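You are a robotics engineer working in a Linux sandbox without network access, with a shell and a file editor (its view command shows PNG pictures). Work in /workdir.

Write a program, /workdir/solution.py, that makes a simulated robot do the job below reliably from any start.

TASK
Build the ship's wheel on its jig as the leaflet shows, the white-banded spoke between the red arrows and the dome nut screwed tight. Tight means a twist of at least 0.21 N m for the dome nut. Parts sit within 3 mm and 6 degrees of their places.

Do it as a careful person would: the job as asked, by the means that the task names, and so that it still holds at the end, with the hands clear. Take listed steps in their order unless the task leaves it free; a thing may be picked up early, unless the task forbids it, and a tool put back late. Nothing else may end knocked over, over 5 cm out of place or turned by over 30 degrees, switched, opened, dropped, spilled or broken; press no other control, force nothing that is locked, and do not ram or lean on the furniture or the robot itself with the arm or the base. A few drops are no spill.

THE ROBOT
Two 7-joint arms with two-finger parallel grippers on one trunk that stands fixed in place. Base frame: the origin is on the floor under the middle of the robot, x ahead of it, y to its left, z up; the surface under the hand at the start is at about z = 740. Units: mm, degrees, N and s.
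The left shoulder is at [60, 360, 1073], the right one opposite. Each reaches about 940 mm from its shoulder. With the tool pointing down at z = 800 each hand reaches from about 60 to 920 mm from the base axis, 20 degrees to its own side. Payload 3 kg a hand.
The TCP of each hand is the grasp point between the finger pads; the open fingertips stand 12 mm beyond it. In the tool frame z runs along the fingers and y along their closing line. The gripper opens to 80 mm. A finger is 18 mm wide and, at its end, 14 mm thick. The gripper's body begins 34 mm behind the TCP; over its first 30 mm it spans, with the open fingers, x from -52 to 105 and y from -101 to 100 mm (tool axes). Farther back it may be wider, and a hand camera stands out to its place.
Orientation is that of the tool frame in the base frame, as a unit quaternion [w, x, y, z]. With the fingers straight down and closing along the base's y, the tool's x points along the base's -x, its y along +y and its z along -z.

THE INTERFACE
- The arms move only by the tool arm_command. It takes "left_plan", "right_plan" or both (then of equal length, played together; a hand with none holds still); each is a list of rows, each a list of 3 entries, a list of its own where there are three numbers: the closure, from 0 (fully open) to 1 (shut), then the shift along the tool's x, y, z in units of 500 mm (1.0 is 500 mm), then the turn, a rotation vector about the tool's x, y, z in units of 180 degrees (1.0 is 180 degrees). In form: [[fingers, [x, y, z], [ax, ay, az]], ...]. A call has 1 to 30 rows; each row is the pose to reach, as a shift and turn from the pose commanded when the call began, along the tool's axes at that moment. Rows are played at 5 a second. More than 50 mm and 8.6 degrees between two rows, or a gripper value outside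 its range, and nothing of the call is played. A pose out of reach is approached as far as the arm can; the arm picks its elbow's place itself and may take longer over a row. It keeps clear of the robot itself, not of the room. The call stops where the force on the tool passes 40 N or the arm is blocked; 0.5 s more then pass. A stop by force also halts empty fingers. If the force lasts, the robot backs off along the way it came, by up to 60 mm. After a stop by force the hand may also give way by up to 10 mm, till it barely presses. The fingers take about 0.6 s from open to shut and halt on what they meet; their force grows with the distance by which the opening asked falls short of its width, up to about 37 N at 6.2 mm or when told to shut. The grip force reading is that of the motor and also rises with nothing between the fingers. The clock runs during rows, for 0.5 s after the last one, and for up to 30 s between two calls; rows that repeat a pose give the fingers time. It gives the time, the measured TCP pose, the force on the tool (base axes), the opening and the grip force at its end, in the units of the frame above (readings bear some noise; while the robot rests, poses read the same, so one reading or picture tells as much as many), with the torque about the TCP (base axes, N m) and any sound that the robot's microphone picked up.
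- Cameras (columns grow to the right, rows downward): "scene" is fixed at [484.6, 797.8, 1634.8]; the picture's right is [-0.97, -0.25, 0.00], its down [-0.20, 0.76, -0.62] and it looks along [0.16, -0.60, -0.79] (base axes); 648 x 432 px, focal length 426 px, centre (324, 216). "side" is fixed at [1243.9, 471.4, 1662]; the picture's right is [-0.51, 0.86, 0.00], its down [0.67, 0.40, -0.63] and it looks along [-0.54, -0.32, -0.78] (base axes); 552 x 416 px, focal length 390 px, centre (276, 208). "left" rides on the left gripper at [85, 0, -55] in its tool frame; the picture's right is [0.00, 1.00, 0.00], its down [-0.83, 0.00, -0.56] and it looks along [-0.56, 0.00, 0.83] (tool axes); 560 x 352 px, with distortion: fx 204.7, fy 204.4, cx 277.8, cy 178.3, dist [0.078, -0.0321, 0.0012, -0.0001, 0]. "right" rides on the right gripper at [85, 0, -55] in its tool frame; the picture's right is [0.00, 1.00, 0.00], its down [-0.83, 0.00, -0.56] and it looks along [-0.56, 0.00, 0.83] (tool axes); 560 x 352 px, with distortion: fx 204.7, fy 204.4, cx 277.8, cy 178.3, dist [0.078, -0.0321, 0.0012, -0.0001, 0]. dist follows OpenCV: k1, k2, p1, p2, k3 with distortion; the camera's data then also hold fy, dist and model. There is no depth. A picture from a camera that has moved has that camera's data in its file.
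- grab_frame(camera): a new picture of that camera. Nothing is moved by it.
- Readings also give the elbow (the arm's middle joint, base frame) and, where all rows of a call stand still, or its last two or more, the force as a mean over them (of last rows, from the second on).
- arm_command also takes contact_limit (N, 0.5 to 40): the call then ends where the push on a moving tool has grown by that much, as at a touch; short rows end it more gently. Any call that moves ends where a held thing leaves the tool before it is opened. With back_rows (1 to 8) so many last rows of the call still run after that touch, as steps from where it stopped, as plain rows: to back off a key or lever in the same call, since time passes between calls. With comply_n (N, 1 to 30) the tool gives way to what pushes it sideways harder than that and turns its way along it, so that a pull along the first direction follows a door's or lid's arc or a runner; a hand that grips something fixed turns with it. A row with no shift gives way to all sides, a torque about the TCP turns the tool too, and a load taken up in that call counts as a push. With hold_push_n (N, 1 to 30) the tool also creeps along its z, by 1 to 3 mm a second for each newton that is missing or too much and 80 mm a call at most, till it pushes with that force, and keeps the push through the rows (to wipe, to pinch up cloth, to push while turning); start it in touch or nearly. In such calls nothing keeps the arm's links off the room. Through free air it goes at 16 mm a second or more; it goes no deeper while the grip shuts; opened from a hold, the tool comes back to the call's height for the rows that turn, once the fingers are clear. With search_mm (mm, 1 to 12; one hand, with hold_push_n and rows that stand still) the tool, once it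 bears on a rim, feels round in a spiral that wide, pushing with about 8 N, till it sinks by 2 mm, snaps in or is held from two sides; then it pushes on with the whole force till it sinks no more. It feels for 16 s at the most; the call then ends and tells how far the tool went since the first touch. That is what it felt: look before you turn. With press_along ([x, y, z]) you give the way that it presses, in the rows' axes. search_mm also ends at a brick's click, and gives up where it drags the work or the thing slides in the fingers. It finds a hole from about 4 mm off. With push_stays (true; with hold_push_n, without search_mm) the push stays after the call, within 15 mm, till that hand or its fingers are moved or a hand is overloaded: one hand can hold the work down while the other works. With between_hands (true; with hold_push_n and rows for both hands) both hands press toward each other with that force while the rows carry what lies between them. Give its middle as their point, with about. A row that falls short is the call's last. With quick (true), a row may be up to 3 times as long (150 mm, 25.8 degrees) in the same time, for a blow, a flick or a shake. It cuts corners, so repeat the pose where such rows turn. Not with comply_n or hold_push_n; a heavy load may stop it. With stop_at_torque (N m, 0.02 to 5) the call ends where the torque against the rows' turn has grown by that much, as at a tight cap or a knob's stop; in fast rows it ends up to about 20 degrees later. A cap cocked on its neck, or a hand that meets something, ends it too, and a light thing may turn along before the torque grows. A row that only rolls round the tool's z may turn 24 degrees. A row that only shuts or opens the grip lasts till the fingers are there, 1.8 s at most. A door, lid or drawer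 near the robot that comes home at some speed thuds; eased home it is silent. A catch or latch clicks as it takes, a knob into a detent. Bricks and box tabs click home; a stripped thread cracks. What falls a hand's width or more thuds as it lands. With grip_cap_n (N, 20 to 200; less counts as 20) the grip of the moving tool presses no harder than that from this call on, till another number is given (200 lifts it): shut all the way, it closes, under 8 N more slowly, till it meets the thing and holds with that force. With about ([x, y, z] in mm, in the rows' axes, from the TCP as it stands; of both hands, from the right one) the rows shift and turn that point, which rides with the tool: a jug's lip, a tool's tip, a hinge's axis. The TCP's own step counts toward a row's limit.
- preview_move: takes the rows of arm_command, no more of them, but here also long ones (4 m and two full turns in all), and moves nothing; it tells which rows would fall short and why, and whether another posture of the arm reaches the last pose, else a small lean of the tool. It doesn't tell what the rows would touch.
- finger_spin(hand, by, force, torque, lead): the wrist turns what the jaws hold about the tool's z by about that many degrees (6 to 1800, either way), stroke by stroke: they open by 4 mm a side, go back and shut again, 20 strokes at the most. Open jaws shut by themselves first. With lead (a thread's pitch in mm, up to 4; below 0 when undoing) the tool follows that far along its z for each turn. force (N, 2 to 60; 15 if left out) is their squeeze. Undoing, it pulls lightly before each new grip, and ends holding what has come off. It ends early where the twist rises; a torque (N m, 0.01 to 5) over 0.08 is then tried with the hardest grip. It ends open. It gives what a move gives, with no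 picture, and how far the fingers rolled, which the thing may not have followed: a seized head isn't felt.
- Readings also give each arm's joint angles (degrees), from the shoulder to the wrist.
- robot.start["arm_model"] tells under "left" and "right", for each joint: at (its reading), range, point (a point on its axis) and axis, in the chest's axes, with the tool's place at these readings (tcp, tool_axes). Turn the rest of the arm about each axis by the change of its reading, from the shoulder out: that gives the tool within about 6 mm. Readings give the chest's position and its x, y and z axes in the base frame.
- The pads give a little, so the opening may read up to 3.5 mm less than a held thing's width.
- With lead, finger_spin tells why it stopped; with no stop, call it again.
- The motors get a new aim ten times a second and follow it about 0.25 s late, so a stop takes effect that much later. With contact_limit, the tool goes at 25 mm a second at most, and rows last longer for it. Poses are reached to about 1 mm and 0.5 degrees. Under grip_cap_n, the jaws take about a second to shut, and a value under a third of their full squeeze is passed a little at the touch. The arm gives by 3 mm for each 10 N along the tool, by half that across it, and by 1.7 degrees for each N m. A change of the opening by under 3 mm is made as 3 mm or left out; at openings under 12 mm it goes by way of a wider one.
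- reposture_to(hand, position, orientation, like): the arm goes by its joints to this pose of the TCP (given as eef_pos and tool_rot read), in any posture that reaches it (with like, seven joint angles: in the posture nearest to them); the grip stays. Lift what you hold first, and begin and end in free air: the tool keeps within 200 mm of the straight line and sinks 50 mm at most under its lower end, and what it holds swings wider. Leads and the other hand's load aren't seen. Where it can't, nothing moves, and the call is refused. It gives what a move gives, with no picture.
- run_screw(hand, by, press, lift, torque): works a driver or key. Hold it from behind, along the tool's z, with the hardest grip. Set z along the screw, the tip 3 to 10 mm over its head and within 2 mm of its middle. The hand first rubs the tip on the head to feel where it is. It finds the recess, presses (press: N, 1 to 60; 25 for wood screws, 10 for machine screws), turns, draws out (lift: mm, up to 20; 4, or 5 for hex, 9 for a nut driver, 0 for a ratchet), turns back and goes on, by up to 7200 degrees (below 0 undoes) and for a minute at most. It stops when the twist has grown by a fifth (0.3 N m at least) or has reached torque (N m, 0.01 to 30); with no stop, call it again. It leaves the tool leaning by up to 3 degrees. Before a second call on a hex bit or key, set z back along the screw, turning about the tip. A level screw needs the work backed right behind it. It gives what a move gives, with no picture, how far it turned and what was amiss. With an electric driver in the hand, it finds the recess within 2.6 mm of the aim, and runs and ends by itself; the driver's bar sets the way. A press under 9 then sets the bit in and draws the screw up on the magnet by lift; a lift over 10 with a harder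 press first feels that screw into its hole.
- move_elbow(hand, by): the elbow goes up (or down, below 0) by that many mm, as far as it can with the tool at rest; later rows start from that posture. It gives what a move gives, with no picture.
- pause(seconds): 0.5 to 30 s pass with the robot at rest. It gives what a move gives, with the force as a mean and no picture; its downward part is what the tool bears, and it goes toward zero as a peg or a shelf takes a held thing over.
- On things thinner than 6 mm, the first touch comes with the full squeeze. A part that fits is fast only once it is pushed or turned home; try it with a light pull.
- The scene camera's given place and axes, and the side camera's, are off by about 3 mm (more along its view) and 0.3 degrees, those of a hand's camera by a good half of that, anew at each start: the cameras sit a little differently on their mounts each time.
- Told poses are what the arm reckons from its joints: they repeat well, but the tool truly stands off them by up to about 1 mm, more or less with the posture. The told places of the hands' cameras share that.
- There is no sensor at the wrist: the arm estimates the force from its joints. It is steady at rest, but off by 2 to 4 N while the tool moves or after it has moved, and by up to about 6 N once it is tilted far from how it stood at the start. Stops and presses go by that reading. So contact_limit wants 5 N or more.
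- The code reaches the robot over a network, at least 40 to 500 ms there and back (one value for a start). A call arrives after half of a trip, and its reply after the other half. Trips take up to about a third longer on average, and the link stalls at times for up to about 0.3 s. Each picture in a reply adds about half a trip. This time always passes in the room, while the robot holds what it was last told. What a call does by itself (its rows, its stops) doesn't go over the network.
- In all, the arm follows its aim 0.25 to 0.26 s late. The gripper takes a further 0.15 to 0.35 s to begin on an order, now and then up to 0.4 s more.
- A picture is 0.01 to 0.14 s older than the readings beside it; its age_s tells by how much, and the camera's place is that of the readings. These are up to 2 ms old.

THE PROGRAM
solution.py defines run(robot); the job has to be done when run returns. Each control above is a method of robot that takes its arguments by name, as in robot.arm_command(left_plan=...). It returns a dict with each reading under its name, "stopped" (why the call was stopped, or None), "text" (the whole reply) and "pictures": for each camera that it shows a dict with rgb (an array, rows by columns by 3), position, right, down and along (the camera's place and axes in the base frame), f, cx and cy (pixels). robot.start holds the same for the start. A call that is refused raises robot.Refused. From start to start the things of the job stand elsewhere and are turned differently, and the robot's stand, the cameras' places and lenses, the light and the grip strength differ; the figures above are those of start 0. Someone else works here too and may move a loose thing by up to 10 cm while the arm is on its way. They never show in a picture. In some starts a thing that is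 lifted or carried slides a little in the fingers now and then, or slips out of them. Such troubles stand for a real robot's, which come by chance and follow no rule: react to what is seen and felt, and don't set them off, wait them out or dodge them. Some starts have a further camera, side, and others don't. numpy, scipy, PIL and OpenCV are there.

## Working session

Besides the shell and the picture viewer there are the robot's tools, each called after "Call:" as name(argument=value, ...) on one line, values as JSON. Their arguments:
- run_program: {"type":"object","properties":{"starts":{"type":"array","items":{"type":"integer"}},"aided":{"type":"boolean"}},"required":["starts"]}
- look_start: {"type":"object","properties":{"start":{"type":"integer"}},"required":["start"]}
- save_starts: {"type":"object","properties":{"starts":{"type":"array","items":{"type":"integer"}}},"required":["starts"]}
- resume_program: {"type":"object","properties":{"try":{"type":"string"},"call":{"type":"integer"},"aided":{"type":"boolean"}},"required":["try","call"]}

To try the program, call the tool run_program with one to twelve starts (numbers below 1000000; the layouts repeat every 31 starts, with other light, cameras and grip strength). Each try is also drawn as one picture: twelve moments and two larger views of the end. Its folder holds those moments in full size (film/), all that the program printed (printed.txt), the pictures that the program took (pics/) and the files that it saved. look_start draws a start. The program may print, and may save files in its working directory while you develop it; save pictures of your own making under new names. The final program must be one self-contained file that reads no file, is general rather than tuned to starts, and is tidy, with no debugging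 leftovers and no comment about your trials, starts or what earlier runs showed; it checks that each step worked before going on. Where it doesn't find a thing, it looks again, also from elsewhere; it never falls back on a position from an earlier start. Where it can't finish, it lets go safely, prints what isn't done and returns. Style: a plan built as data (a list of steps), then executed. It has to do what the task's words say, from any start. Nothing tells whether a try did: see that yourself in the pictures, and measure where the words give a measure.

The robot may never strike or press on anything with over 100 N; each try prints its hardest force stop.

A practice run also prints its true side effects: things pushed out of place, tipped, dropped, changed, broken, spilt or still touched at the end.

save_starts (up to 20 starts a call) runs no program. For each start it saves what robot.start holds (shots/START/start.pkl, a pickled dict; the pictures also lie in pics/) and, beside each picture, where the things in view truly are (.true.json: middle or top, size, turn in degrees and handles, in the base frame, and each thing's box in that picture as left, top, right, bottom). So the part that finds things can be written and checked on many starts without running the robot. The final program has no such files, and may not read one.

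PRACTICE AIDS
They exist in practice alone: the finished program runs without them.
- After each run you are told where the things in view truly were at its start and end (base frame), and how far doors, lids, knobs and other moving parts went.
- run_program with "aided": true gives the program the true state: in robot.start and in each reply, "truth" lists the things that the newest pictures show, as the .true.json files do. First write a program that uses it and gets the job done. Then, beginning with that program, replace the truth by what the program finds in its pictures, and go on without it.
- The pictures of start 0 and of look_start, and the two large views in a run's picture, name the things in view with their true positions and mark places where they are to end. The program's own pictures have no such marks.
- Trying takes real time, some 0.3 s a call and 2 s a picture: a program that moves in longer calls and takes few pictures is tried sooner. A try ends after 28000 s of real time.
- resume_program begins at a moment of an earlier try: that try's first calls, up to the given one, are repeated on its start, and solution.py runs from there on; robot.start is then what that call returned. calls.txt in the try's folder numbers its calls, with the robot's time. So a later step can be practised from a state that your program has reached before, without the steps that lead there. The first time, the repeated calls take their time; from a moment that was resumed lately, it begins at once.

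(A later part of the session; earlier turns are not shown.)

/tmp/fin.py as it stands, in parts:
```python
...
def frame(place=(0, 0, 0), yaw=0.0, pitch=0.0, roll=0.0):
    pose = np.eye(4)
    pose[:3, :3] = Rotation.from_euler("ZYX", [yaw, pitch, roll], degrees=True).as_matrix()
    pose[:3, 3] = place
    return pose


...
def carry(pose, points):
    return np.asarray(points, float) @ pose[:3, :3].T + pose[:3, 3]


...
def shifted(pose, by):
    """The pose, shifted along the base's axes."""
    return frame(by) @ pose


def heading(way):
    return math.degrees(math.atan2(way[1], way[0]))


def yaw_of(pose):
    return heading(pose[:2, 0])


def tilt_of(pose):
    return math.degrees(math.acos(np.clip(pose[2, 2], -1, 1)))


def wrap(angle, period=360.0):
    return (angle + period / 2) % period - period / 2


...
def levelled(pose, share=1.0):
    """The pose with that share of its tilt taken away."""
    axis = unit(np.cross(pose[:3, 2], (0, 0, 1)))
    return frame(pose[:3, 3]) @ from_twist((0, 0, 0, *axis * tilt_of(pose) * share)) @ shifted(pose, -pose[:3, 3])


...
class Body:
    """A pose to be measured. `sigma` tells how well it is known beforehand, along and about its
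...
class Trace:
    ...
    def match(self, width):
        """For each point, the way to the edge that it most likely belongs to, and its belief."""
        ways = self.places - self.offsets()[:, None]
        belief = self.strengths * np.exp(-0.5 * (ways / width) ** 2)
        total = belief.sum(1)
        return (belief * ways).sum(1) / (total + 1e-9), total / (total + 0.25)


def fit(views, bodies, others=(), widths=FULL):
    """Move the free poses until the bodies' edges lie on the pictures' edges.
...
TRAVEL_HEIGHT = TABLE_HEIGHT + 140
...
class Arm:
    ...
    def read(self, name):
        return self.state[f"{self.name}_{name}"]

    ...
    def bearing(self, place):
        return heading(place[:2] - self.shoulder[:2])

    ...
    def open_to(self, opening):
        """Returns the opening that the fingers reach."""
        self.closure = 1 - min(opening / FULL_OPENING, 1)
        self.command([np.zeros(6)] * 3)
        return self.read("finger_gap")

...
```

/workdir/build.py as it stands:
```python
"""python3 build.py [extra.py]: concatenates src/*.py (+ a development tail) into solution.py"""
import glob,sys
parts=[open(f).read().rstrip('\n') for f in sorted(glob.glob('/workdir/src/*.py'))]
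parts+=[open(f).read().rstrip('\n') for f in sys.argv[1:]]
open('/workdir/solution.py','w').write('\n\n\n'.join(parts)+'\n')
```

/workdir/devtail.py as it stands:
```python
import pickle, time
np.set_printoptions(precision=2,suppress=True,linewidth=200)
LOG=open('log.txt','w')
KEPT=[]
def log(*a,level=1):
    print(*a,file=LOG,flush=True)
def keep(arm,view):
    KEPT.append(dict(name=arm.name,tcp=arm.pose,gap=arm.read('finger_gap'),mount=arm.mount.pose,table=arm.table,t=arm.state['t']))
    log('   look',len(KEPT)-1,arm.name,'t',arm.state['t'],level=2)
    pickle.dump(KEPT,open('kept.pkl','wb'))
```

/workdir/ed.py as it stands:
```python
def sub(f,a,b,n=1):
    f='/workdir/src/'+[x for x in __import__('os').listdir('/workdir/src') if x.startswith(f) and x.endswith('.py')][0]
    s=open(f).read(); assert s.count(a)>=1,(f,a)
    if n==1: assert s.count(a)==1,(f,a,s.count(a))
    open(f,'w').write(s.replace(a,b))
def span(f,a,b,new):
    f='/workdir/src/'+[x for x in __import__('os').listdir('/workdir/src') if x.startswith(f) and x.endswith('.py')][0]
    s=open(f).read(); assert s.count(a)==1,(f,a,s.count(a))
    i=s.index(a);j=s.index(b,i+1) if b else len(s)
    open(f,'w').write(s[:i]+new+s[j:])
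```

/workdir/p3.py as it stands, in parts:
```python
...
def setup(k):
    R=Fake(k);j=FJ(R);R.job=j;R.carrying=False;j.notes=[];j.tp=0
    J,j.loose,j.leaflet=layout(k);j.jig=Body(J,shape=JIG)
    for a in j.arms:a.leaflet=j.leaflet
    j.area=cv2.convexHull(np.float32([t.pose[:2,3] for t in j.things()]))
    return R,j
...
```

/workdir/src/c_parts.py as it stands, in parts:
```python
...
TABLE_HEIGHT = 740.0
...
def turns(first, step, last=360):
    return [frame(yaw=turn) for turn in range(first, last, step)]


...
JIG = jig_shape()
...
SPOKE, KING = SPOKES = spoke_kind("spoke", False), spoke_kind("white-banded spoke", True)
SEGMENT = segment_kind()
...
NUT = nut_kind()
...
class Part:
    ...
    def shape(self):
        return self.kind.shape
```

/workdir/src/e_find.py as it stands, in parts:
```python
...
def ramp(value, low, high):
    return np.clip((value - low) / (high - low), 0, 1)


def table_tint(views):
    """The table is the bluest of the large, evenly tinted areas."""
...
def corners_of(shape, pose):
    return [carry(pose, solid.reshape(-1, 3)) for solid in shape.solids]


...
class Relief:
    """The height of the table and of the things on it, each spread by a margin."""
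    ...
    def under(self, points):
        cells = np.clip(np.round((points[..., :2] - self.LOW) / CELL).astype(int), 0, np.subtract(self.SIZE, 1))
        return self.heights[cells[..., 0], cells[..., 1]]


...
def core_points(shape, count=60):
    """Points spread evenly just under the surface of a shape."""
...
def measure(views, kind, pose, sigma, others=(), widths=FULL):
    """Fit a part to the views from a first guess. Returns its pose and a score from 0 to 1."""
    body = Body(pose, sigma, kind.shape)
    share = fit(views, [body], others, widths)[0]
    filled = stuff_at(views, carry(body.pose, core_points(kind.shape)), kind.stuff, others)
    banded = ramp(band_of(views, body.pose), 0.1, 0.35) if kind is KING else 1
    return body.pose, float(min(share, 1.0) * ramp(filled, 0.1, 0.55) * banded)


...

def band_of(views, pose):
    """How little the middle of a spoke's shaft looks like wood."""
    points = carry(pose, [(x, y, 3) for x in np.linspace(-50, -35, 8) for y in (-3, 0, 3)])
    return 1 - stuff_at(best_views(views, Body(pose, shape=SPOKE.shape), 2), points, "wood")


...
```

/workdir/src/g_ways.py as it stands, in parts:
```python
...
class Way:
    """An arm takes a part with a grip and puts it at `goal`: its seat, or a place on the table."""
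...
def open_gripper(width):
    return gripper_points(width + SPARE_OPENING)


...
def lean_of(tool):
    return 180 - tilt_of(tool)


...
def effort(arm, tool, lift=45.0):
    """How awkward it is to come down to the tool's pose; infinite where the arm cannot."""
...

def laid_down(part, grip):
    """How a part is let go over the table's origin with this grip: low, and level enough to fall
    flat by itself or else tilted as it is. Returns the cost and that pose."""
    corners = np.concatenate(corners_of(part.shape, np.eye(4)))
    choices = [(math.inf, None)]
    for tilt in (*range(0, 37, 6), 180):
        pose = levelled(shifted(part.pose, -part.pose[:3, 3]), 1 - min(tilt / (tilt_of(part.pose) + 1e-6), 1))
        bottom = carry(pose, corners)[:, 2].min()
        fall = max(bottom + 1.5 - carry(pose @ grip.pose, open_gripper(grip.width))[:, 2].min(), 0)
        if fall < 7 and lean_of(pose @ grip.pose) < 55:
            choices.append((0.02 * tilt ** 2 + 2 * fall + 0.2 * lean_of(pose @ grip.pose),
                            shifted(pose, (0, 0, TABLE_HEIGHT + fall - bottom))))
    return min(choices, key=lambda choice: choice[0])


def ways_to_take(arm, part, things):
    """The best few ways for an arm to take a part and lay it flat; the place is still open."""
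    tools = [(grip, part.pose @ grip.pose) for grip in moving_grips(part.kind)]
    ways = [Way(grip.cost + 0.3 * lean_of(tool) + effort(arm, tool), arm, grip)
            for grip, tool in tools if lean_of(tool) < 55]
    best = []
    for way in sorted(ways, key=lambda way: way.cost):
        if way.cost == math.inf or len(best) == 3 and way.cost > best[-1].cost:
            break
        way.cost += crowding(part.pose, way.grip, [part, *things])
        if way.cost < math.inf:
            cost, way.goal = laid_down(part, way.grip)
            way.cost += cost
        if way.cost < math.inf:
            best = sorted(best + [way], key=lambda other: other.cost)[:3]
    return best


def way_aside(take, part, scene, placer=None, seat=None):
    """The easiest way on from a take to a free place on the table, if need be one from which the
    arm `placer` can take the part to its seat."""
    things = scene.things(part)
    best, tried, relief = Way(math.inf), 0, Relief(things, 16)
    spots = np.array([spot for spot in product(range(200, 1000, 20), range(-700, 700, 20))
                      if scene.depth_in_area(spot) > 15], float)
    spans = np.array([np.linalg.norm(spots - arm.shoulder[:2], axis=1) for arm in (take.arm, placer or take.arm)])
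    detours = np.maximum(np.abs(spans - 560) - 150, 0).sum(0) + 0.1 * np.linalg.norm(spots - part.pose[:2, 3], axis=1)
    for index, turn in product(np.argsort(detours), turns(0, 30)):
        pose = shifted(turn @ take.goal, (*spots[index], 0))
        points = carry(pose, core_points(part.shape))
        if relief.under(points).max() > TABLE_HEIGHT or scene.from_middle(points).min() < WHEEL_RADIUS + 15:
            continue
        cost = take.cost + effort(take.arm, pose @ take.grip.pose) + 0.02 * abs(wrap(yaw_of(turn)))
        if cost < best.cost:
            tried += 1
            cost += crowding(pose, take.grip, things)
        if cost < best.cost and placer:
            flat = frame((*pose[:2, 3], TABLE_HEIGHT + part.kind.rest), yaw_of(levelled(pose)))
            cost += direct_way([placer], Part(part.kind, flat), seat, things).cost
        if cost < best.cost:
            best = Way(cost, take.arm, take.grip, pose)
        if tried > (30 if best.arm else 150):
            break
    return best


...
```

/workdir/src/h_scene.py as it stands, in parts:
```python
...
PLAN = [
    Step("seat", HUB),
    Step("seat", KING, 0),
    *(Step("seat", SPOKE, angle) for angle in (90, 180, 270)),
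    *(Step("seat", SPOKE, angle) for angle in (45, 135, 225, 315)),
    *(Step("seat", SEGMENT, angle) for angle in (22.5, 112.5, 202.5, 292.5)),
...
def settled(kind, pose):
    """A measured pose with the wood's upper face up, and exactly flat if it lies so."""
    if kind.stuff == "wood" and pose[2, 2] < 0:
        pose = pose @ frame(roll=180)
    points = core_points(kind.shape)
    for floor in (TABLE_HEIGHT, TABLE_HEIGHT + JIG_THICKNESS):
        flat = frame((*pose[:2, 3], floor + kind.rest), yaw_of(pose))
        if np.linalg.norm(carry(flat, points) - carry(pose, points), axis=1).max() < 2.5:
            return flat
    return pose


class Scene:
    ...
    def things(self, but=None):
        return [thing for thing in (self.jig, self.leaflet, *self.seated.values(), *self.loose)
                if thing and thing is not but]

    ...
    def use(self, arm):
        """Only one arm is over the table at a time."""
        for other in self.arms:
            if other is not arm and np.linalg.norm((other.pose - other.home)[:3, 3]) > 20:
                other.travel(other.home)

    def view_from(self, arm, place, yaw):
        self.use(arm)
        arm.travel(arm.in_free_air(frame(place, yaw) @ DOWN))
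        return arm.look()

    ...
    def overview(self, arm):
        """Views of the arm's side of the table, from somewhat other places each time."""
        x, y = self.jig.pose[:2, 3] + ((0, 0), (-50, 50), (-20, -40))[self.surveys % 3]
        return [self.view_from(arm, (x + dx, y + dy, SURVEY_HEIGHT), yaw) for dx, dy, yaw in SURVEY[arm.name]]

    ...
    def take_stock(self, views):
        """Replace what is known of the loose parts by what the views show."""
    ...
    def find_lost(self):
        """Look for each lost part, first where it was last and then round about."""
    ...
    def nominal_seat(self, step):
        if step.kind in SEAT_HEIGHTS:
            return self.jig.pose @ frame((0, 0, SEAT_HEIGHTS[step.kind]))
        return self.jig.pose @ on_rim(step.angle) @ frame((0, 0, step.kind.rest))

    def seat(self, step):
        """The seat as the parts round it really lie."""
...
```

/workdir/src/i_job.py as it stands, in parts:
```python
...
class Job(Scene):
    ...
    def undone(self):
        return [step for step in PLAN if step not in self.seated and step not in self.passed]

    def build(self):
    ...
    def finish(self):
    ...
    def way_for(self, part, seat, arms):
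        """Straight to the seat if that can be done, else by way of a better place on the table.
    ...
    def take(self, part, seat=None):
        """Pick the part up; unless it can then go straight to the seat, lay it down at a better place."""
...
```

```bash
cd /workdir && cat > /tmp/e5.py <<'EOF'
from ed import *
sub('e','ramp(band_of(views, body.pose), 0.1, 0.35)','ramp(band_of(views, body.pose, others), 0.1, 0.35)')
sub('e','def band_of(views, pose):','def band_of(views, pose, others=()):')
sub('e','Body(pose, shape=SPOKE.shape), 2), points, "wood")','Body(pose, shape=SPOKE.shape), 2), points, "wood", others)')
span('g','def laid_down(part, grip):','def ways_to_take','''def laid_down(part, grip):
    """How a part is let go over the table's origin with this grip: low, and level enough to fall
    flat by itself, or else on its side or tilted as it is. Returns the cost and that pose."""
    corners = np.concatenate(corners_of(part.shape, np.eye(4)))
    tipping = heading((part.kind.rest + part.shape.middle[2], part.kind.width / 2))
    choices = [(math.inf, None)]
    for tilt in (*range(0, int(tipping) - 3, 6), 84, 180):
        pose = levelled(shifted(part.pose, -part.pose[:3, 3]), 1 - min(tilt / (tilt_of(part.pose) + 1e-6), 1))
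        bottom = carry(pose, corners)[:, 2].min()
        fall = max(bottom + 1.5 - carry(pose @ grip.pose, open_gripper(grip.width))[:, 2].min(), 0)
        if fall < (22 if part.kind is SEGMENT else 7) and lean_of(pose @ grip.pose) < 55:
            choices.append((0.02 * tilt ** 2 + 2 * fall + 0.2 * lean_of(pose @ grip.pose),
                            shifted(pose, (0, 0, TABLE_HEIGHT + fall - bottom))))
    return min(choices, key=lambda choice: choice[0])


''')
sub('g','''    for index, turn in product(np.argsort(detours), turns(0, 30)):''','''    if tilt_of(take.goal) > 60:   # it needs room to be turned flat there
        detours += 200 * (Relief(things, 90).under(spots) > TABLE_HEIGHT)
    for index, turn in product(np.argsort(detours), turns(0, 30)):''')
EOF
python3 /tmp/e5.py && python3 build.py devtail.py && cat > p4.py <<'EOF'
exec(open('p3.py').read().split("if __name__")[0])
import itertools
def rest(kind,p,xy):
    p=shifted(p,-p[:3,3]);c=np.concatenate(corners_of(kind.shape,p))
    return shifted(p,(*xy,740-c[:,2].min()))
R,j=setup(20)
J=j.jig.pose[:2,3];print(J)
allp=list(j.loose)
rng=np.random.default_rng(int(sys.argv[1]))
for kind,lie,step in ((NUT,frame(pitch=146)@frame(yaw=30),PLAN[-3]),(NUT,frame(pitch=146),PLAN[-3]),(NUT,frame(pitch=90)@frame(yaw=30),PLAN[-3]),(SEGMENT,frame(pitch=90),PLAN[10]),(SEGMENT,frame(pitch=-90),PLAN[10]),(SPOKE,frame(roll=90),PLAN[6])):
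  for rep in range(3):
    j.loose=[p for p in allp if p.kind is not SPOKE and p.kind is not KING and p.kind is not NUT] if kind is SEGMENT else [] if kind is NUT else [p for p in allp if p.kind is SEGMENT]
    for _ in range(200):
        xy=J+rng.uniform((-200,-350),(100,350))
        part=Part(kind,rest(kind,frame(yaw=rng.uniform(0,360))@lie,xy))
        if Relief(j.things(),5).under(carry(part.pose,core_points(kind.shape))).max()<741: break
    j.loose.append(part);out=[]
    for it in range(4):
        t=time.time();way=j.way_for(part,j.seat(step),j.arms)
        if not way.arm: out.append('none');break
        out.append((way.arm.name[0],round(way.cost),'final' if way.final else (way.goal[:2,3].round().tolist(),round(tilt_of(way.goal)),round(carry(way.goal,np.concatenate(corners_of(kind.shape,np.eye(4))))[:,2].min()-740)),'%.0fs'%(time.time()-t)))
        if way.final: break
        g=way.goal
        if tilt_of(g)<55: g=levelled(g)
        elif tilt_of(g)<100: g=levelled(g,1-90/tilt_of(g))
        part.pose=rest(kind,g,g[:2,3])
    print(kind.name,round(tilt_of(lie)),xy.round(),out,flush=True)
EOF
python3 p4.py 0
```

```text
[635.  70.]
dome nut 146 [440. 289.] [('l', 161, ([500.0, 340.0], 84, 0), '2s'), ('l', 30, ([520.0, 360.0], 12, 0), '1s'), ('l', 2, 'final', '0s')]
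dome nut 146 [716. 291.] [('l', 158, ([680.0, 320.0], 84, 0), '3s'), ('l', 32, ([700.0, 320.0], 12, 1), '1s'), ('l', 0, 'final', '0s')]
dome nut 146 [ 692. -256.] [('r', 156, ([700.0, -200.0], 84, 0), '2s'), ('r', 31, ([660.0, -180.0], 12, 1), '4s'), ('r', 1, 'final', '0s')]
dome nut 146 [488. 324.] [('l', 659, ([520.0, 320.0], 146, 0), '2s'), ('l', 657, ([560.0, 320.0], 146, 0), '2s'), ('l', 657, ([560.0, 320.0], 146, 0), '2s'), ('l', 657, ([560.0, 320.0], 146, 0), '2s')]
dome nut 146 [472. 189.] [('l', 169, ([540.0, 300.0], 84, 0), '5s'), ('l', 56, ([560.0, 300.0], 36, 0), '1s'), ('l', 0, 'final', '0s')]
dome nut 146 [581. 343.] [('l', 168, ([580.0, 320.0], 84, 0), '2s'), ('l', 37, ([580.0, 300.0], 12, 0), '1s'), ('l', 0, 'final', '0s')]
dome nut 90 [ 702. -121.] [('r', 31, ([600.0, -160.0], 24, 0), '3s'), ('r', 0, 'final', '0s')]
dome nut 90 [460. 303.] [('l', 31, ([500.0, 280.0], 12, 0), '1s'), ('l', 2, 'final', '0s')]
dome nut 90 [507. 334.] [('l', 30, ([620.0, -160.0], 12, 0), '1s'), ('r', 0, 'final', '0s')]
segment 90 [ 536. -175.] [('r', 111, ([520.0, -160.0], 48, 17), '2s'), ('r', 8, 'final', '0s')]
segment 90 [ 556. -141.] [('l', 112, ([500.0, 280.0], 48, 17), '2s'), ('l', 4, 'final', '0s')]
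segment 90 [495. 379.] [('l', 109, ([520.0, 380.0], 48, 17), '1s'), ('l', 3, 'final', '0s')]
segment 90 [467. 160.] [('l', 103, ([520.0, 280.0], 48, 14), '2s'), ('l', 3, 'final', '0s')]
segment 90 [567. 388.] [('l', 101, ([560.0, 380.0], 48, 14), '1s'), ('l', 2, 'final', '0s')]
segment 90 [713. 398.] [('l', 100, ([680.0, 360.0], 48, 14), '1s'), ('l', 3, 'final', '0s')]
spoke 90 [694. 407.] [('l', 56, ([700.0, 360.0], 6, 0), '2s'), ('l', 9, 'final', '0s')]
spoke 90 [480. 401.] [('l', 159, ([520.0, 420.0], 84, 0), '3s'), ('l', 157, ([540.0, 420.0], 84, 0), '3s'), ('l', 156, ([540.0, 420.0], 84, 0), '3s'), ('l', 156, ([540.0, 420.0], 84, 0), '3s')]
spoke 90 [676. 366.] [('l', 54, ([660.0, 340.0], 6, 0), '2s'), ('l', 6, 'final', '0s')]
```

```bash
cd /workdir && cat > p5.py <<'EOF'
exec(open('p3.py').read().split("if __name__")[0])
def rest(kind,p,xy):
    p=shifted(p,-p[:3,3]);c=np.concatenate(corners_of(kind.shape,p))
    return shifted(p,(*xy,740-c[:,2].min()))
R,j=setup(20);j.loose=[]
arm=j.arms[0]
for kind,lie in ((NUT,frame(pitch=146)),(SPOKE,frame(roll=90)),(SEGMENT,frame(pitch=90))):
  for xy in ((540,420),(640,360)):
    out=[]
    for yaw in range(0,360,30):
        part=Part(kind,rest(kind,frame(yaw=yaw)@lie,xy))
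        ws=ways_to_take(arm,part,[])
        rel=wrap(heading(part.pose[:2,2])-arm.bearing(part.pose[:3,3]))
        w=way_aside(ws[0],part,j) if ws else Way(999)
        out.append('%d:%d/%d'%(rel,ws[0].cost if ws else 999,min(w.cost,999)))
    print(kind.name,xy,' '.join(out),flush=True)
EOF
python3 p5.py
```

```text
dome nut (540, 420) -7:164/164 22:163/164 52:163/163 82:163/163 112:164/164 142:656/656 172:656/656 -157:656/656 -127:656/657 -97:164/165 -67:165/169 -37:165/170
dome nut (640, 360) 0:163/164 30:163/164 60:163/163 90:163/163 120:162/162 150:164/164 -179:165/165 -149:165/165 -119:163/164 -89:164/165 -59:165/169 -29:165/170
spoke (540, 420) -97:45/45 -67:45/45 -37:45/46 -7:45/46 22:45/46 52:45/45 82:45/45 112:48/48 142:144/148 172:144/147 -157:144/147 -127:144/147
spoke (640, 360) -89:45/45 -59:45/45 -29:45/46 0:45/47 30:45/46 60:45/45 90:44/45 120:46/46 150:144/147 -179:143/147 -149:143/146 -119:47/48
segment (540, 420) -7:99/105 22:99/104 52:99/103 82:99/103 112:100/103 142:100/103 172:99/103 -157:99/102 -127:99/102 -97:99/102 -67:100/103 -37:100/106
segment (640, 360) 0:99/105 30:99/104 60:99/103 90:99/103 120:99/103 150:99/103 -179:99/103 -149:99/102 -119:99/102 -89:99/102 -59:99/103 -29:99/105
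```

```bash
cd /workdir && cat > /tmp/e6.py <<'EOF'
from ed import *
sub('g','''    if tilt_of(take.goal) > 60:   # it needs room to be turned flat there
        detours''','''    on_side = tilt_of(take.goal) > 60   # then it needs room to be turned flat, its top away from the shoulder
    if on_side:
        detours''')
sub('g','''        cost = take.cost + effort(take.arm, pose @ take.grip.pose) + 0.02 * abs(wrap(yaw_of(turn)))
''','''        cost = take.cost + effort(take.arm, pose @ take.grip.pose) + 0.02 * abs(wrap(yaw_of(turn)))
        cost += 0.1 * on_side * abs(wrap(heading(pose[:2, 2]) - take.arm.bearing(pose[:3, 3])))
''')
sub('h','''    """A measured pose with the wood's upper face up, and exactly flat if it lies so."""
    if kind.stuff == "wood" and pose[2, 2] < 0:''','''    """A measured pose, exactly flat if the part lies so. Wood is the same either way up: its top is
    the face that points up or else away from the robot."""
    if kind.stuff == "wood" and pose[2, 2] + 0.2 * pose[0, 2] < 0:''')
EOF
python3 /tmp/e6.py && python3 build.py devtail.py && (python3 p4.py 0 | cut -c1-170 > /tmp/o0 & python3 p4.py 1 | cut -c1-170 > /tmp/o1; wait; cat /tmp/o0 /tmp/o1 | awk '{n=gsub(/\(.[lr].,/,"&"); print n, $0}' | sort -n | tail -12)
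```

```text
3 dome nut 146 [440. 289.] [('l', 160, ([700.0, -140.0], 84, 0), '3s'), ('r', 32, ([720.0, -180.0], 12, 1), '4s'), ('r', 0, 'final', '0s')]
3 dome nut 146 [443. 247.] [('l', 208, ([540.0, 300.0], 84, 7), '2s'), ('l', 30, ([560.0, 280.0], 12, 0), '1s'), ('l', 0, 'final', '0s')]
3 dome nut 146 [472. 189.] [('l', 170, ([680.0, -160.0], 84, 0), '5s'), ('r', 41, ([700.0, -160.0], 12, 0), '5s'), ('r', 1, 'final', '0s')]
3 dome nut 146 [496. -96.] [('l', 170, ([680.0, -160.0], 84, 0), '5s'), ('r', 41, ([680.0, -200.0], 12, 0), '4s'), ('r', 0, 'final', '0s')]
3 dome nut 146 [534. 272.] [('l', 166, ([560.0, 380.0], 84, 0), '2s'), ('l', 30, ([640.0, 360.0], 12, 0), '1s'), ('l', 0, 'final', '0s')]
3 dome nut 146 [581. 343.] [('l', 168, ([700.0, -140.0], 84, 0), '3s'), ('r', 42, ([720.0, -180.0], 24, 0), '5s'), ('r', 1, 'final', '0s')]
3 dome nut 146 [589. 385.] [('l', 162, ([800.0, 300.0], 84, 0), '3s'), ('l', 37, ([760.0, 280.0], 24, 0), '1s'), ('l', 0, 'final', '0s')]
3 dome nut 146 [716. 291.] [('l', 161, ([660.0, -200.0], 84, 0), '4s'), ('r', 33, ([660.0, -220.0], 12, 1), '4s'), ('r', 0, 'final', '0s')]
3 dome nut 146 [723. 227.] [('l', 185, ([620.0, -160.0], 84, 0), '3s'), ('r', 40, ([580.0, -160.0], 24, 0), '2s'), ('r', 0, 'final', '0s')]
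3 spoke 90 [480. 401.] [('l', 170, ([520.0, 400.0], 84, 0), '2s'), ('l', 53, ([520.0, 420.0], 6, 0), '1s'), ('l', 8, 'final', '0s')]
4 dome nut 146 [488. 324.] [('l', 663, ([580.0, 320.0], 146, 0), '2s'), ('l', 170, ([680.0, -200.0], 84, 0), '2s'), ('r', 41, ([680.0, -180.0], 12, 0), '4s'), ('r', 0, 'fin
4 spoke 90 [ 684. -236.] [('r', 159, ([760.0, -240.0], 84, 1), '4s'), ('r', 155, ([780.0, -260.0], 84, 0), '2s'), ('r', 155, ([780.0, -260.0], 84, 0), '2s'), ('r', 155, ([7
```

```bash
cd /workdir && cat > /tmp/e7.py <<'EOF'
from ed import *
sub('g','''    detours = np.maximum(np.abs(spans - 560) - 150, 0).sum(0) + 0.1 * np.linalg.norm(spots - part.pose[:2, 3], axis=1)
''','''    ways = np.linalg.norm(spots - part.pose[:2, 3], axis=1)
    detours = np.maximum(np.abs(spans - 560) - 150, 0).sum(0) + 0.1 * ways
''')
sub('g','''        detours += 200 * (Relief(things, 90).under(spots) > TABLE_HEIGHT)''','''        detours += np.abs(spans[0] - 560) + 200 * (ways < 100) + 100 * (Relief(things, 90).under(spots) > TABLE_HEIGHT)''')
EOF
python3 /tmp/e7.py && python3 build.py devtail.py && sed -i 's/for rep in range(3)/for rep in range(3 if kind is not SPOKE else 12)/' p4.py && (python3 p4.py 2 | cut -c1-190 > /tmp/o0 & python3 p4.py 1 | cut -c1-190 > /tmp/o1; wait; cat /tmp/o0 /tmp/o1 | grep -v "dome nut 146.*final" | awk '{n=gsub(/\(.[lr].,/,"&"); print n, $0}' | sort -n | tail -10; grep -c none /tmp/o0 /tmp/o1; grep -v final /tmp/o0 /tmp/o1)
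```

```text
3 spoke 90 [ 725. -249.] [('r', 159, ([640.0, -340.0], 84, 1), '5s'), ('r', 57, ([600.0, -400.0], 6, 0), '2s'), ('r', 9, 'final', '0s')]
3 spoke 90 [436. 355.] [('l', 166, ([600.0, 380.0], 84, 0), '2s'), ('l', 55, ([600.0, 400.0], 6, 0), '1s'), ('l', 7, 'final', '0s')]
3 spoke 90 [451. 404.] [('l', 165, ([620.0, 380.0], 84, 0), '3s'), ('l', 54, ([600.0, 380.0], 6, 0), '1s'), ('l', 6, 'final', '0s')]
3 spoke 90 [495. 412.] [('l', 163, ([600.0, 400.0], 84, 1), '3s'), ('l', 55, ([580.0, 400.0], 6, 0), '1s'), ('l', 7, 'final', '0s')]
3 spoke 90 [551. 274.] [('l', 159, ([620.0, 380.0], 84, 1), '2s'), ('l', 54, ([620.0, 360.0], 6, 0), '1s'), ('l', 6, 'final', '0s')]
3 spoke 90 [557. 402.] [('l', 158, ([660.0, 380.0], 84, 0), '2s'), ('l', 54, ([640.0, 360.0], 6, 0), '2s'), ('l', 6, 'final', '0s')]
3 spoke 90 [611. 308.] [('l', 163, ([560.0, 400.0], 84, 1), '5s'), ('l', 54, ([560.0, 400.0], 6, 0), '1s'), ('l', 7, 'final', '0s')]
3 spoke 90 [617. 284.] [('l', 160, ([600.0, 400.0], 84, 1), '5s'), ('l', 54, ([580.0, 400.0], 6, 0), '1s'), ('l', 7, 'final', '0s')]
3 spoke 90 [706. 327.] [('l', 161, ([620.0, 380.0], 84, 0), '3s'), ('l', 54, ([600.0, 380.0], 6, 0), '1s'), ('l', 7, 'final', '0s')]
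3 spoke 90 [727. 262.] [('l', 161, ([620.0, 380.0], 84, 0), '3s'), ('l', 54, ([600.0, 380.0], 6, 0), '1s'), ('l', 7, 'final', '0s')]
/tmp/o0:0
/tmp/o1:0
/tmp/o0:[635.  70.]
/tmp/o1:[635.  70.]
```

```bash
cd /workdir && cat > t_resume.py <<'EOF'
JIG_AT=%JIG%
NSEATED=%N%
LOST=%LOST%
STOP=%STOP%
if STOP: del PLAN[STOP:]
def run(robot):
    job=Job(robot)
    job.jig=Body(frame((*JIG_AT,752)),shape=JIG)
    for step in PLAN[:NSEATED]:
        if step.action=='seat': job.seated[step]=Part(step.kind,job.nominal_seat(step))
        if step.action=='check': job.passed.add(step)
    views=[]
    for arm in job.arms:
        arm.open_to(80)
        job.use(arm)
        vs=[job.view_from(arm,(*job.jig.pose[:2,3],TRAVEL_HEIGHT),arm.side*yaw) for yaw in (45,-45,-135,-205)]
        arm.mount.sigma[:]=(2,2,2,.3,.3,.3)
        jig=Body(job.jig.pose,(3,3,0,0,0,1),JIG)
        fit(vs,[jig],list(job.seated.values()))
        arm.mount.sigma[:]=0
        job.jig=Body(jig.pose,shape=JIG)
        own=vs+job.overview(arm)
        arm.table=table_tint(own)
        for v in own: v.table=arm.table
        views+=own
    for step in job.seated: job.seated[step].pose=job.nominal_seat(step)
    job.area=cv2.convexHull(np.float32([job.jig.pose[:2,3]+d for d in ((-200,380),(150,380),(150,-450),(-200,-450))]))
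    job.take_stock(views)
    for kind,place in LOST:
        job.loose=[p for p in job.loose if np.linalg.norm(p.pose[:2,3]-place)>30]
        job.lost.append(Part(kind,frame((*place,750))))
    job.find_lost()
    for kind,place in LOST:
        part=min((p for p in job.loose if p.kind is kind),key=lambda p:np.linalg.norm(p.pose[:2,3]-place))
        while tilt_of(part.pose)>20:
            job.take(part);job.find_lost()
    job.build();job.finish()
    log("END", [str(step) for step in job.undone()])
EOF
cat > callat.py <<'EOF'
import sys,re
d,pat,k=sys.argv[1],sys.argv[2],int(sys.argv[3]) if len(sys.argv)>3 else 0
t=None;hits=[]
for l in open(f'runs/{d}/log.txt'):
    m=re.match(r' +look \d+ \w+ t ([\d.]+)',l)
    if m:t=float(m.group(1))
    if re.search(pat,l): hits.append((t,l[:120]))
print(hits[k])
print([l for l in open(f'runs/{d}/calls.txt') if re.match(r'\d+ ',l) and float(l.split()[1])>=hits[k][0]-.05][0])
EOF
python3 callat.py 028_start20 "search dome nut" 2; python3 callat.py 028_start18 "search segment.* 56[01]\.[0-9]+ -1[12]" 0
```

```text
(1279.8, ' search dome nut [ 540.45 -159.65] [ 540.04 -158.87  763.51   20.71  149.99   27.2 ] 0.88\n')
562 1279.8 s reposture_to

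(1078.4, ' search segment [ 560.11 -120.  ] [ 561.17 -120.91  756.4    40.83  -81.71   40.98] 0.87\n')
535 1078.4 s reposture_to
```

```bash
cd /workdir && sed -e 's/%JIG%/(635,70)/' -e 's/%N%/19/' -e 's/%LOST%/[(NUT,(540,-159))]/' -e 's/%STOP%/0/' t_resume.py > /tmp/t.py && python3 build.py devtail.py /tmp/t.py && python3 -c "import solution"
```

```text
(no output)
```

Call:
resume_program(try="028_start20", call=563)

```text
start 20: the program crashed; ended at 3411 s after 849 calls; force stops 0; side effects: wheel nut is still touched; picture: runs/029_start20/film.png
truly, at the start (base frame, mm): wheel hub middle [723.0, -161.0, 758.0], turned 178.0 degrees; wheel spoke middle [677.0, 370.0, 751.0], turned 91.0 degrees; rim segment middle [448.0, -139.0, 750.0], turned 2.0 degrees; wheel spoke middle [541.0, 380.0, 751.0], turned -90.0 degrees; rim segment middle [563.0, -442.0, 750.0], turned 67.0 degrees; king spoke middle [589.0, 414.0, 751.0], turned 90.0 degrees; rim segment middle [452.0, -426.0, 750.0], turned 15.0 degrees; wheel spoke middle [825.0, 341.0, 751.0], turned -103.0 degrees; rim segment middle [471.0, -272.0, 750.0], turned -104.0 degrees; wheel spoke middle [445.0, 363.0, 751.0], turned -85.0 degrees; rim segment middle [822.0, -55.0, 750.0], turned -180.0 degrees; wheel spoke middle [635.0, 374.0, 751.0], turned -89.0 degrees; rim segment middle [571.0, -294.0, 750.0], turned 30.0 degrees; wheel spoke middle [749.0, 351.0, 751.0], turned -94.0 degrees; rim segment middle [606.0, -175.0, 750.0], turned -153.0 degrees; wheel spoke middle [497.0, 430.0, 751.0], turned 86.0 degrees
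truly, at the end (base frame, mm): wheel hub middle [635.0, 70.0, 770.0], turned -180.0 degrees; wheel spoke middle [562.0, 143.0, 763.0], turned 135.0 degrees; rim segment middle [743.0, 115.0, 762.0], turned 22.0 degrees; wheel spoke middle [709.0, 143.0, 763.0], turned 45.0 degrees; rim segment middle [527.0, 25.0, 762.0], turned -158.0 degrees; king spoke middle [739.0, 70.0, 763.0], turned 0.0 degrees; rim segment middle [591.0, -39.0, 762.0], turned -111.0 degrees; wheel spoke middle [532.0, 69.0, 763.0], turned 180.0 degrees; rim segment middle [680.0, -38.0, 762.0], turned -67.0 degrees; wheel spoke middle [636.0, -34.0, 763.0], turned -90.0 degrees; rim segment middle [744.0, 26.0, 762.0], turned -23.0 degrees; wheel spoke middle [707.0, -3.0, 763.0], turned -45.0 degrees; rim segment middle [591.0, 178.0, 762.0], turned 112.0 degrees; wheel spoke middle [561.0, -3.0, 763.0], turned -135.0 degrees; rim segment middle [681.0, 179.0, 762.0], turned 67.0 degrees; wheel spoke middle [636.0, 174.0, 763.0], turned 90.0 degrees
Traceback (most recent call last):
  File "solution.py", line 1979, in run
    job.take(part);job.find_lost()
    ~~~~~~~~^^^^^^
  File "solution.py", line 1725, in take
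    self.lay_down(way.arm, way.goal)
    ~~~~~~~~~~~~~^^^^^^^^^^^^^^^^^^^
  File "solution.py", line 1833, in lay_down
    self.bring(arm, goal)
    ~~~~~~~~~~^^^^^^^^^^^
  File "solution.py", line 1809, in bring
    arm.go(*path)
    ~~~~~~^^^^^^^
  File "solution.py", line 1037, in go
    self.fail(poses[-1], stopped or "out of reach")
    ~~~~~~~~~^^^^^^^^^^^^^^^^^^^^^^^^^^^^^^^^^^^^^^
  File "solution.py", line 1041, in fail
    raise Trouble(f"the {self.name} arm fell short: {why}")
<run_path>.Trouble: the right arm fell short: stopped in row 15 (right hand): the arm was blocked (forearm on something outside); the commanded pose is now the measured one
```

```bash
cd /workdir && ./R 029; sed -e 's/%JIG%/(685,120)/' -e 's/%N%/10/' -e 's/%LOST%/[(SEGMENT,(561,-121))]/' -e 's/%STOP%/11/' t_resume.py > /tmp/t.py && python3 build.py devtail.py /tmp/t.py && python3 -c "import solution"
```

```text
== 029_start20 missing {'dome nut': 1} ?dom(540,-158,763 t146 0.87) relayr167 ?dom(841,-61,754 t91 0.88) relayr172 ?dom(841,-41,754 t91 0.86) relayr176 ?dom(841,-60,753 t91 0.88) relayr172 ?dom(841,-40,754 t91 0.88) relayr175 ?dom(841,-40,754 t91 0.87) relayr175 ?dom(841,-40,754 t91 0.87) relayr175 ?dom(841,-40,754 t91 0.86) relayr175 ?dom(841,-40,754 t91 0.87) relayr175 ?dom(841,-40,754 t91 0.87) relayr175 ?dom(841,-40,754 t91 0.87) relayr175 ?dom(841,-40,754 t91 0.89) relayr175 ?dom(841,-40,754 t91 0.88) relayr175 ?dom(841,-40,754 t91 0.88) relayr175 ?dom(840,-40,754 t91 0.88) relayr175 ?dom(841,-40,754 t91 0.88) relayr175 ?dom(841,-40,754 t91 0.88) relayr175 ?dom(841,-40,754 t91 0.86) relayr175 ?dom(841,-40,754 t91 0.89) relayr175 ?dom(840,-40,754 t91 0.88) relayr175 ?dom(841,-40,754 t91 0.87) relayr175 ?dom(840,-40,754 t91 0.88) relayr174 ?dom(841,-40,754 t91 0.88) relayr175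 ?dom(840,-40,754 t91 0.87) relayr175 ?dom(841,-41,754 t90 0.89) relayr176 ?dom(841,-40,754 t91 0.88) relayr176 ?dom(840,-99,754 t91 0.87) relayr172 ?dom(841,-99,754 t92 0.86) relayr172 ?dom(840,-99,754 t92 0.83) relayr172 ?dom(840,-99,754 t93 0.84) relayr171 ?dom(841,-99,754 t92 0.84) relayr172 ?dom(841,-99,754 t92 0.86) relayr172 ?dom(840,-99,754 t92 0.84) relayr171 ?dom(840,-99,754 t92 0.82) relayr171 ?dom(840,-99,754 t92 0.84) relayr171 ?dom(841,-100,754 t92 0.85) relayr171 ?dom(840,-99,754 t92 0.86) relayr171 ?dom(840,-100,754 t91 0.86) relayr171 ?dom(840,-99,754 t91 0.84) relayr171 ?dom(841,-99,754 t92 0.86) relayr171 ?dom(840,-100,754 t91 0.85) relayr171 ?dom(840,-99,754 t91 0.84) relayr171 ?dom(840,-79,753 t90 0.88) relayr199
```

Call:
resume_program(try="028_start18", call=536)

```text
start 18: the program crashed; ended at 1226 s after 70 calls; force stops 0; side effects: none; picture: runs/030_start18/film.png
truly, at the start (base frame, mm): wheel hub middle [839.0, -89.0, 758.0], turned -162.0 degrees; wheel spoke middle [732.0, 474.0, 751.0], turned 90.0 degrees; rim segment middle [492.0, -123.0, 750.0], turned 3.0 degrees; wheel spoke middle [591.0, 449.0, 751.0], turned -91.0 degrees; rim segment middle [502.0, -311.0, 750.0], turned 15.0 degrees; king spoke middle [638.0, 468.0, 751.0], turned 92.0 degrees; rim segment middle [550.0, -120.0, 750.0], turned -5.0 degrees; wheel spoke middle [879.0, 374.0, 751.0], turned 85.0 degrees; rim segment middle [573.0, -294.0, 750.0], turned 4.0 degrees; wheel spoke middle [495.0, 426.0, 751.0], turned -89.0 degrees; rim segment middle [878.0, -287.0, 750.0], turned 172.0 degrees; wheel spoke middle [691.0, 432.0, 751.0], turned -91.0 degrees; rim segment middle [629.0, -226.0, 750.0], turned -12.0 degrees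; wheel spoke middle [803.0, 351.0, 751.0], turned -84.0 degrees; rim segment middle [696.0, -101.0, 750.0], turned 54.0 degrees; wheel spoke middle [541.0, 428.0, 751.0], turned 94.0 degrees
truly, at the end (base frame, mm): wheel hub middle [685.0, 119.0, 770.0], turned 179.0 degrees; wheel spoke middle [758.0, 193.0, 763.0], turned 45.0 degrees; rim segment middle [492.0, -123.0, 750.0], turned 3.0 degrees; wheel spoke middle [612.0, 47.0, 763.0], turned -135.0 degrees; rim segment middle [502.0, -311.0, 750.0], turned 15.0 degrees; king spoke middle [788.0, 120.0, 763.0], turned 0.0 degrees; rim segment middle [793.0, 165.0, 762.0], turned 23.0 degrees; wheel spoke middle [612.0, 193.0, 763.0], turned 135.0 degrees; rim segment middle [573.0, -294.0, 750.0], turned 4.0 degrees; wheel spoke middle [582.0, 120.0, 763.0], turned 180.0 degrees; rim segment middle [878.0, -287.0, 750.0], turned 172.0 degrees; wheel spoke middle [758.0, 46.0, 763.0], turned -45.0 degrees; rim segment middle [629.0, -226.0, 750.0], turned -12.0 degrees; wheel spoke middle [685.0, 17.0, 763.0], turned -90.0 degrees; rim segment middle [629.0, -63.0, 750.0], turned 40.0 degrees; wheel spoke middle [686.0, 223.0, 763.0], turned 90.0 degrees
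Traceback (most recent call last):
  File "solution.py", line 1979, in run
    job.take(part);job.find_lost()
    ~~~~~~~~^^^^^^
  File "solution.py", line 1725, in take
    self.lay_down(way.arm, way.goal)
    ~~~~~~~~~~~~~^^^^^^^^^^^^^^^^^^^
  File "solution.py", line 1833, in lay_down
    self.bring(arm, goal)
    ~~~~~~~~~~^^^^^^^^^^^
  File "solution.py", line 1809, in bring
    arm.go(*path)
    ~~~~~~^^^^^^^
  File "solution.py", line 1030, in go
    stopped = self.follow(poses, **options)
  File "solution.py", line 1023, in follow
    raise Trouble(f"the {self.part.kind.name} slipped out of the fingers")
<run_path>.Trouble: the segment slipped out of the fingers
```

```bash
cd /workdir && ./R 030; ./L 030 "^ search" 200 | grep -E "search|way|lower|down|gap" | head -20
```

```text
== 030_start18 ?seg(560,-120,756 t91 0.90) relayl97 ?seg(606,-92,757 t89 0.94) relayl97
 search segment [ 561. -121.] [ 560.76 -120.75  756.74  -96.89  -47.53  -95.08] 0.9
 way left 97 ('relay', array([ 600., -100.]), 48, array([ 14.,  -0.,   0.,  69., -69., -69.]), 19.4) [ 560.76 -120.75] lean 1 [90. 41.  6.] [75. 58. 18.]
 way left 97 ('relay', array([ 600., -100.]), 48, array([ 14.,  -0.,   0.,  69., -69., -69.]), 19.4) [ 560.16 -120.35] lean 1 [90. 41.  6.] [75. 59. 18.]
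 down None [-0.04  0.43 -0.45 -0.09 -0.27  0.11] [-3.0, 1.8, 1.5] 26.4
 gap 19.2 23.8
  lower  [-0.1  -0.    0.21  0.22 -0.02 -0.04] [-0.9, 1.5, 2.5]
 search segment [600.13 -99.82] [606.35 -92.9  757.15 -95.72 -47.42 -95.76] 0.94
 way left 97 ('relay', array([ 600., -100.]), 48, array([ 14.,  -0.,   0.,  69., -69., -69.]), 19.4) [606.35 -92.9 ] lean 0 [85. 43.  2.] [75. 58. 18.]
 way left 97 ('relay', array([ 600., -100.]), 48, array([ 14.,  -0.,   0.,  69., -69., -69.]), 19.4) [605.94 -91.98] lean 1 [84. 45.  2.] [73. 60. 18.]
 down None [-0.47  0.21  0.27 -0.07 -0.14  0.01] [-1.4, 1.5, 1.8] 26.1
 gap 19.2 24.0
```

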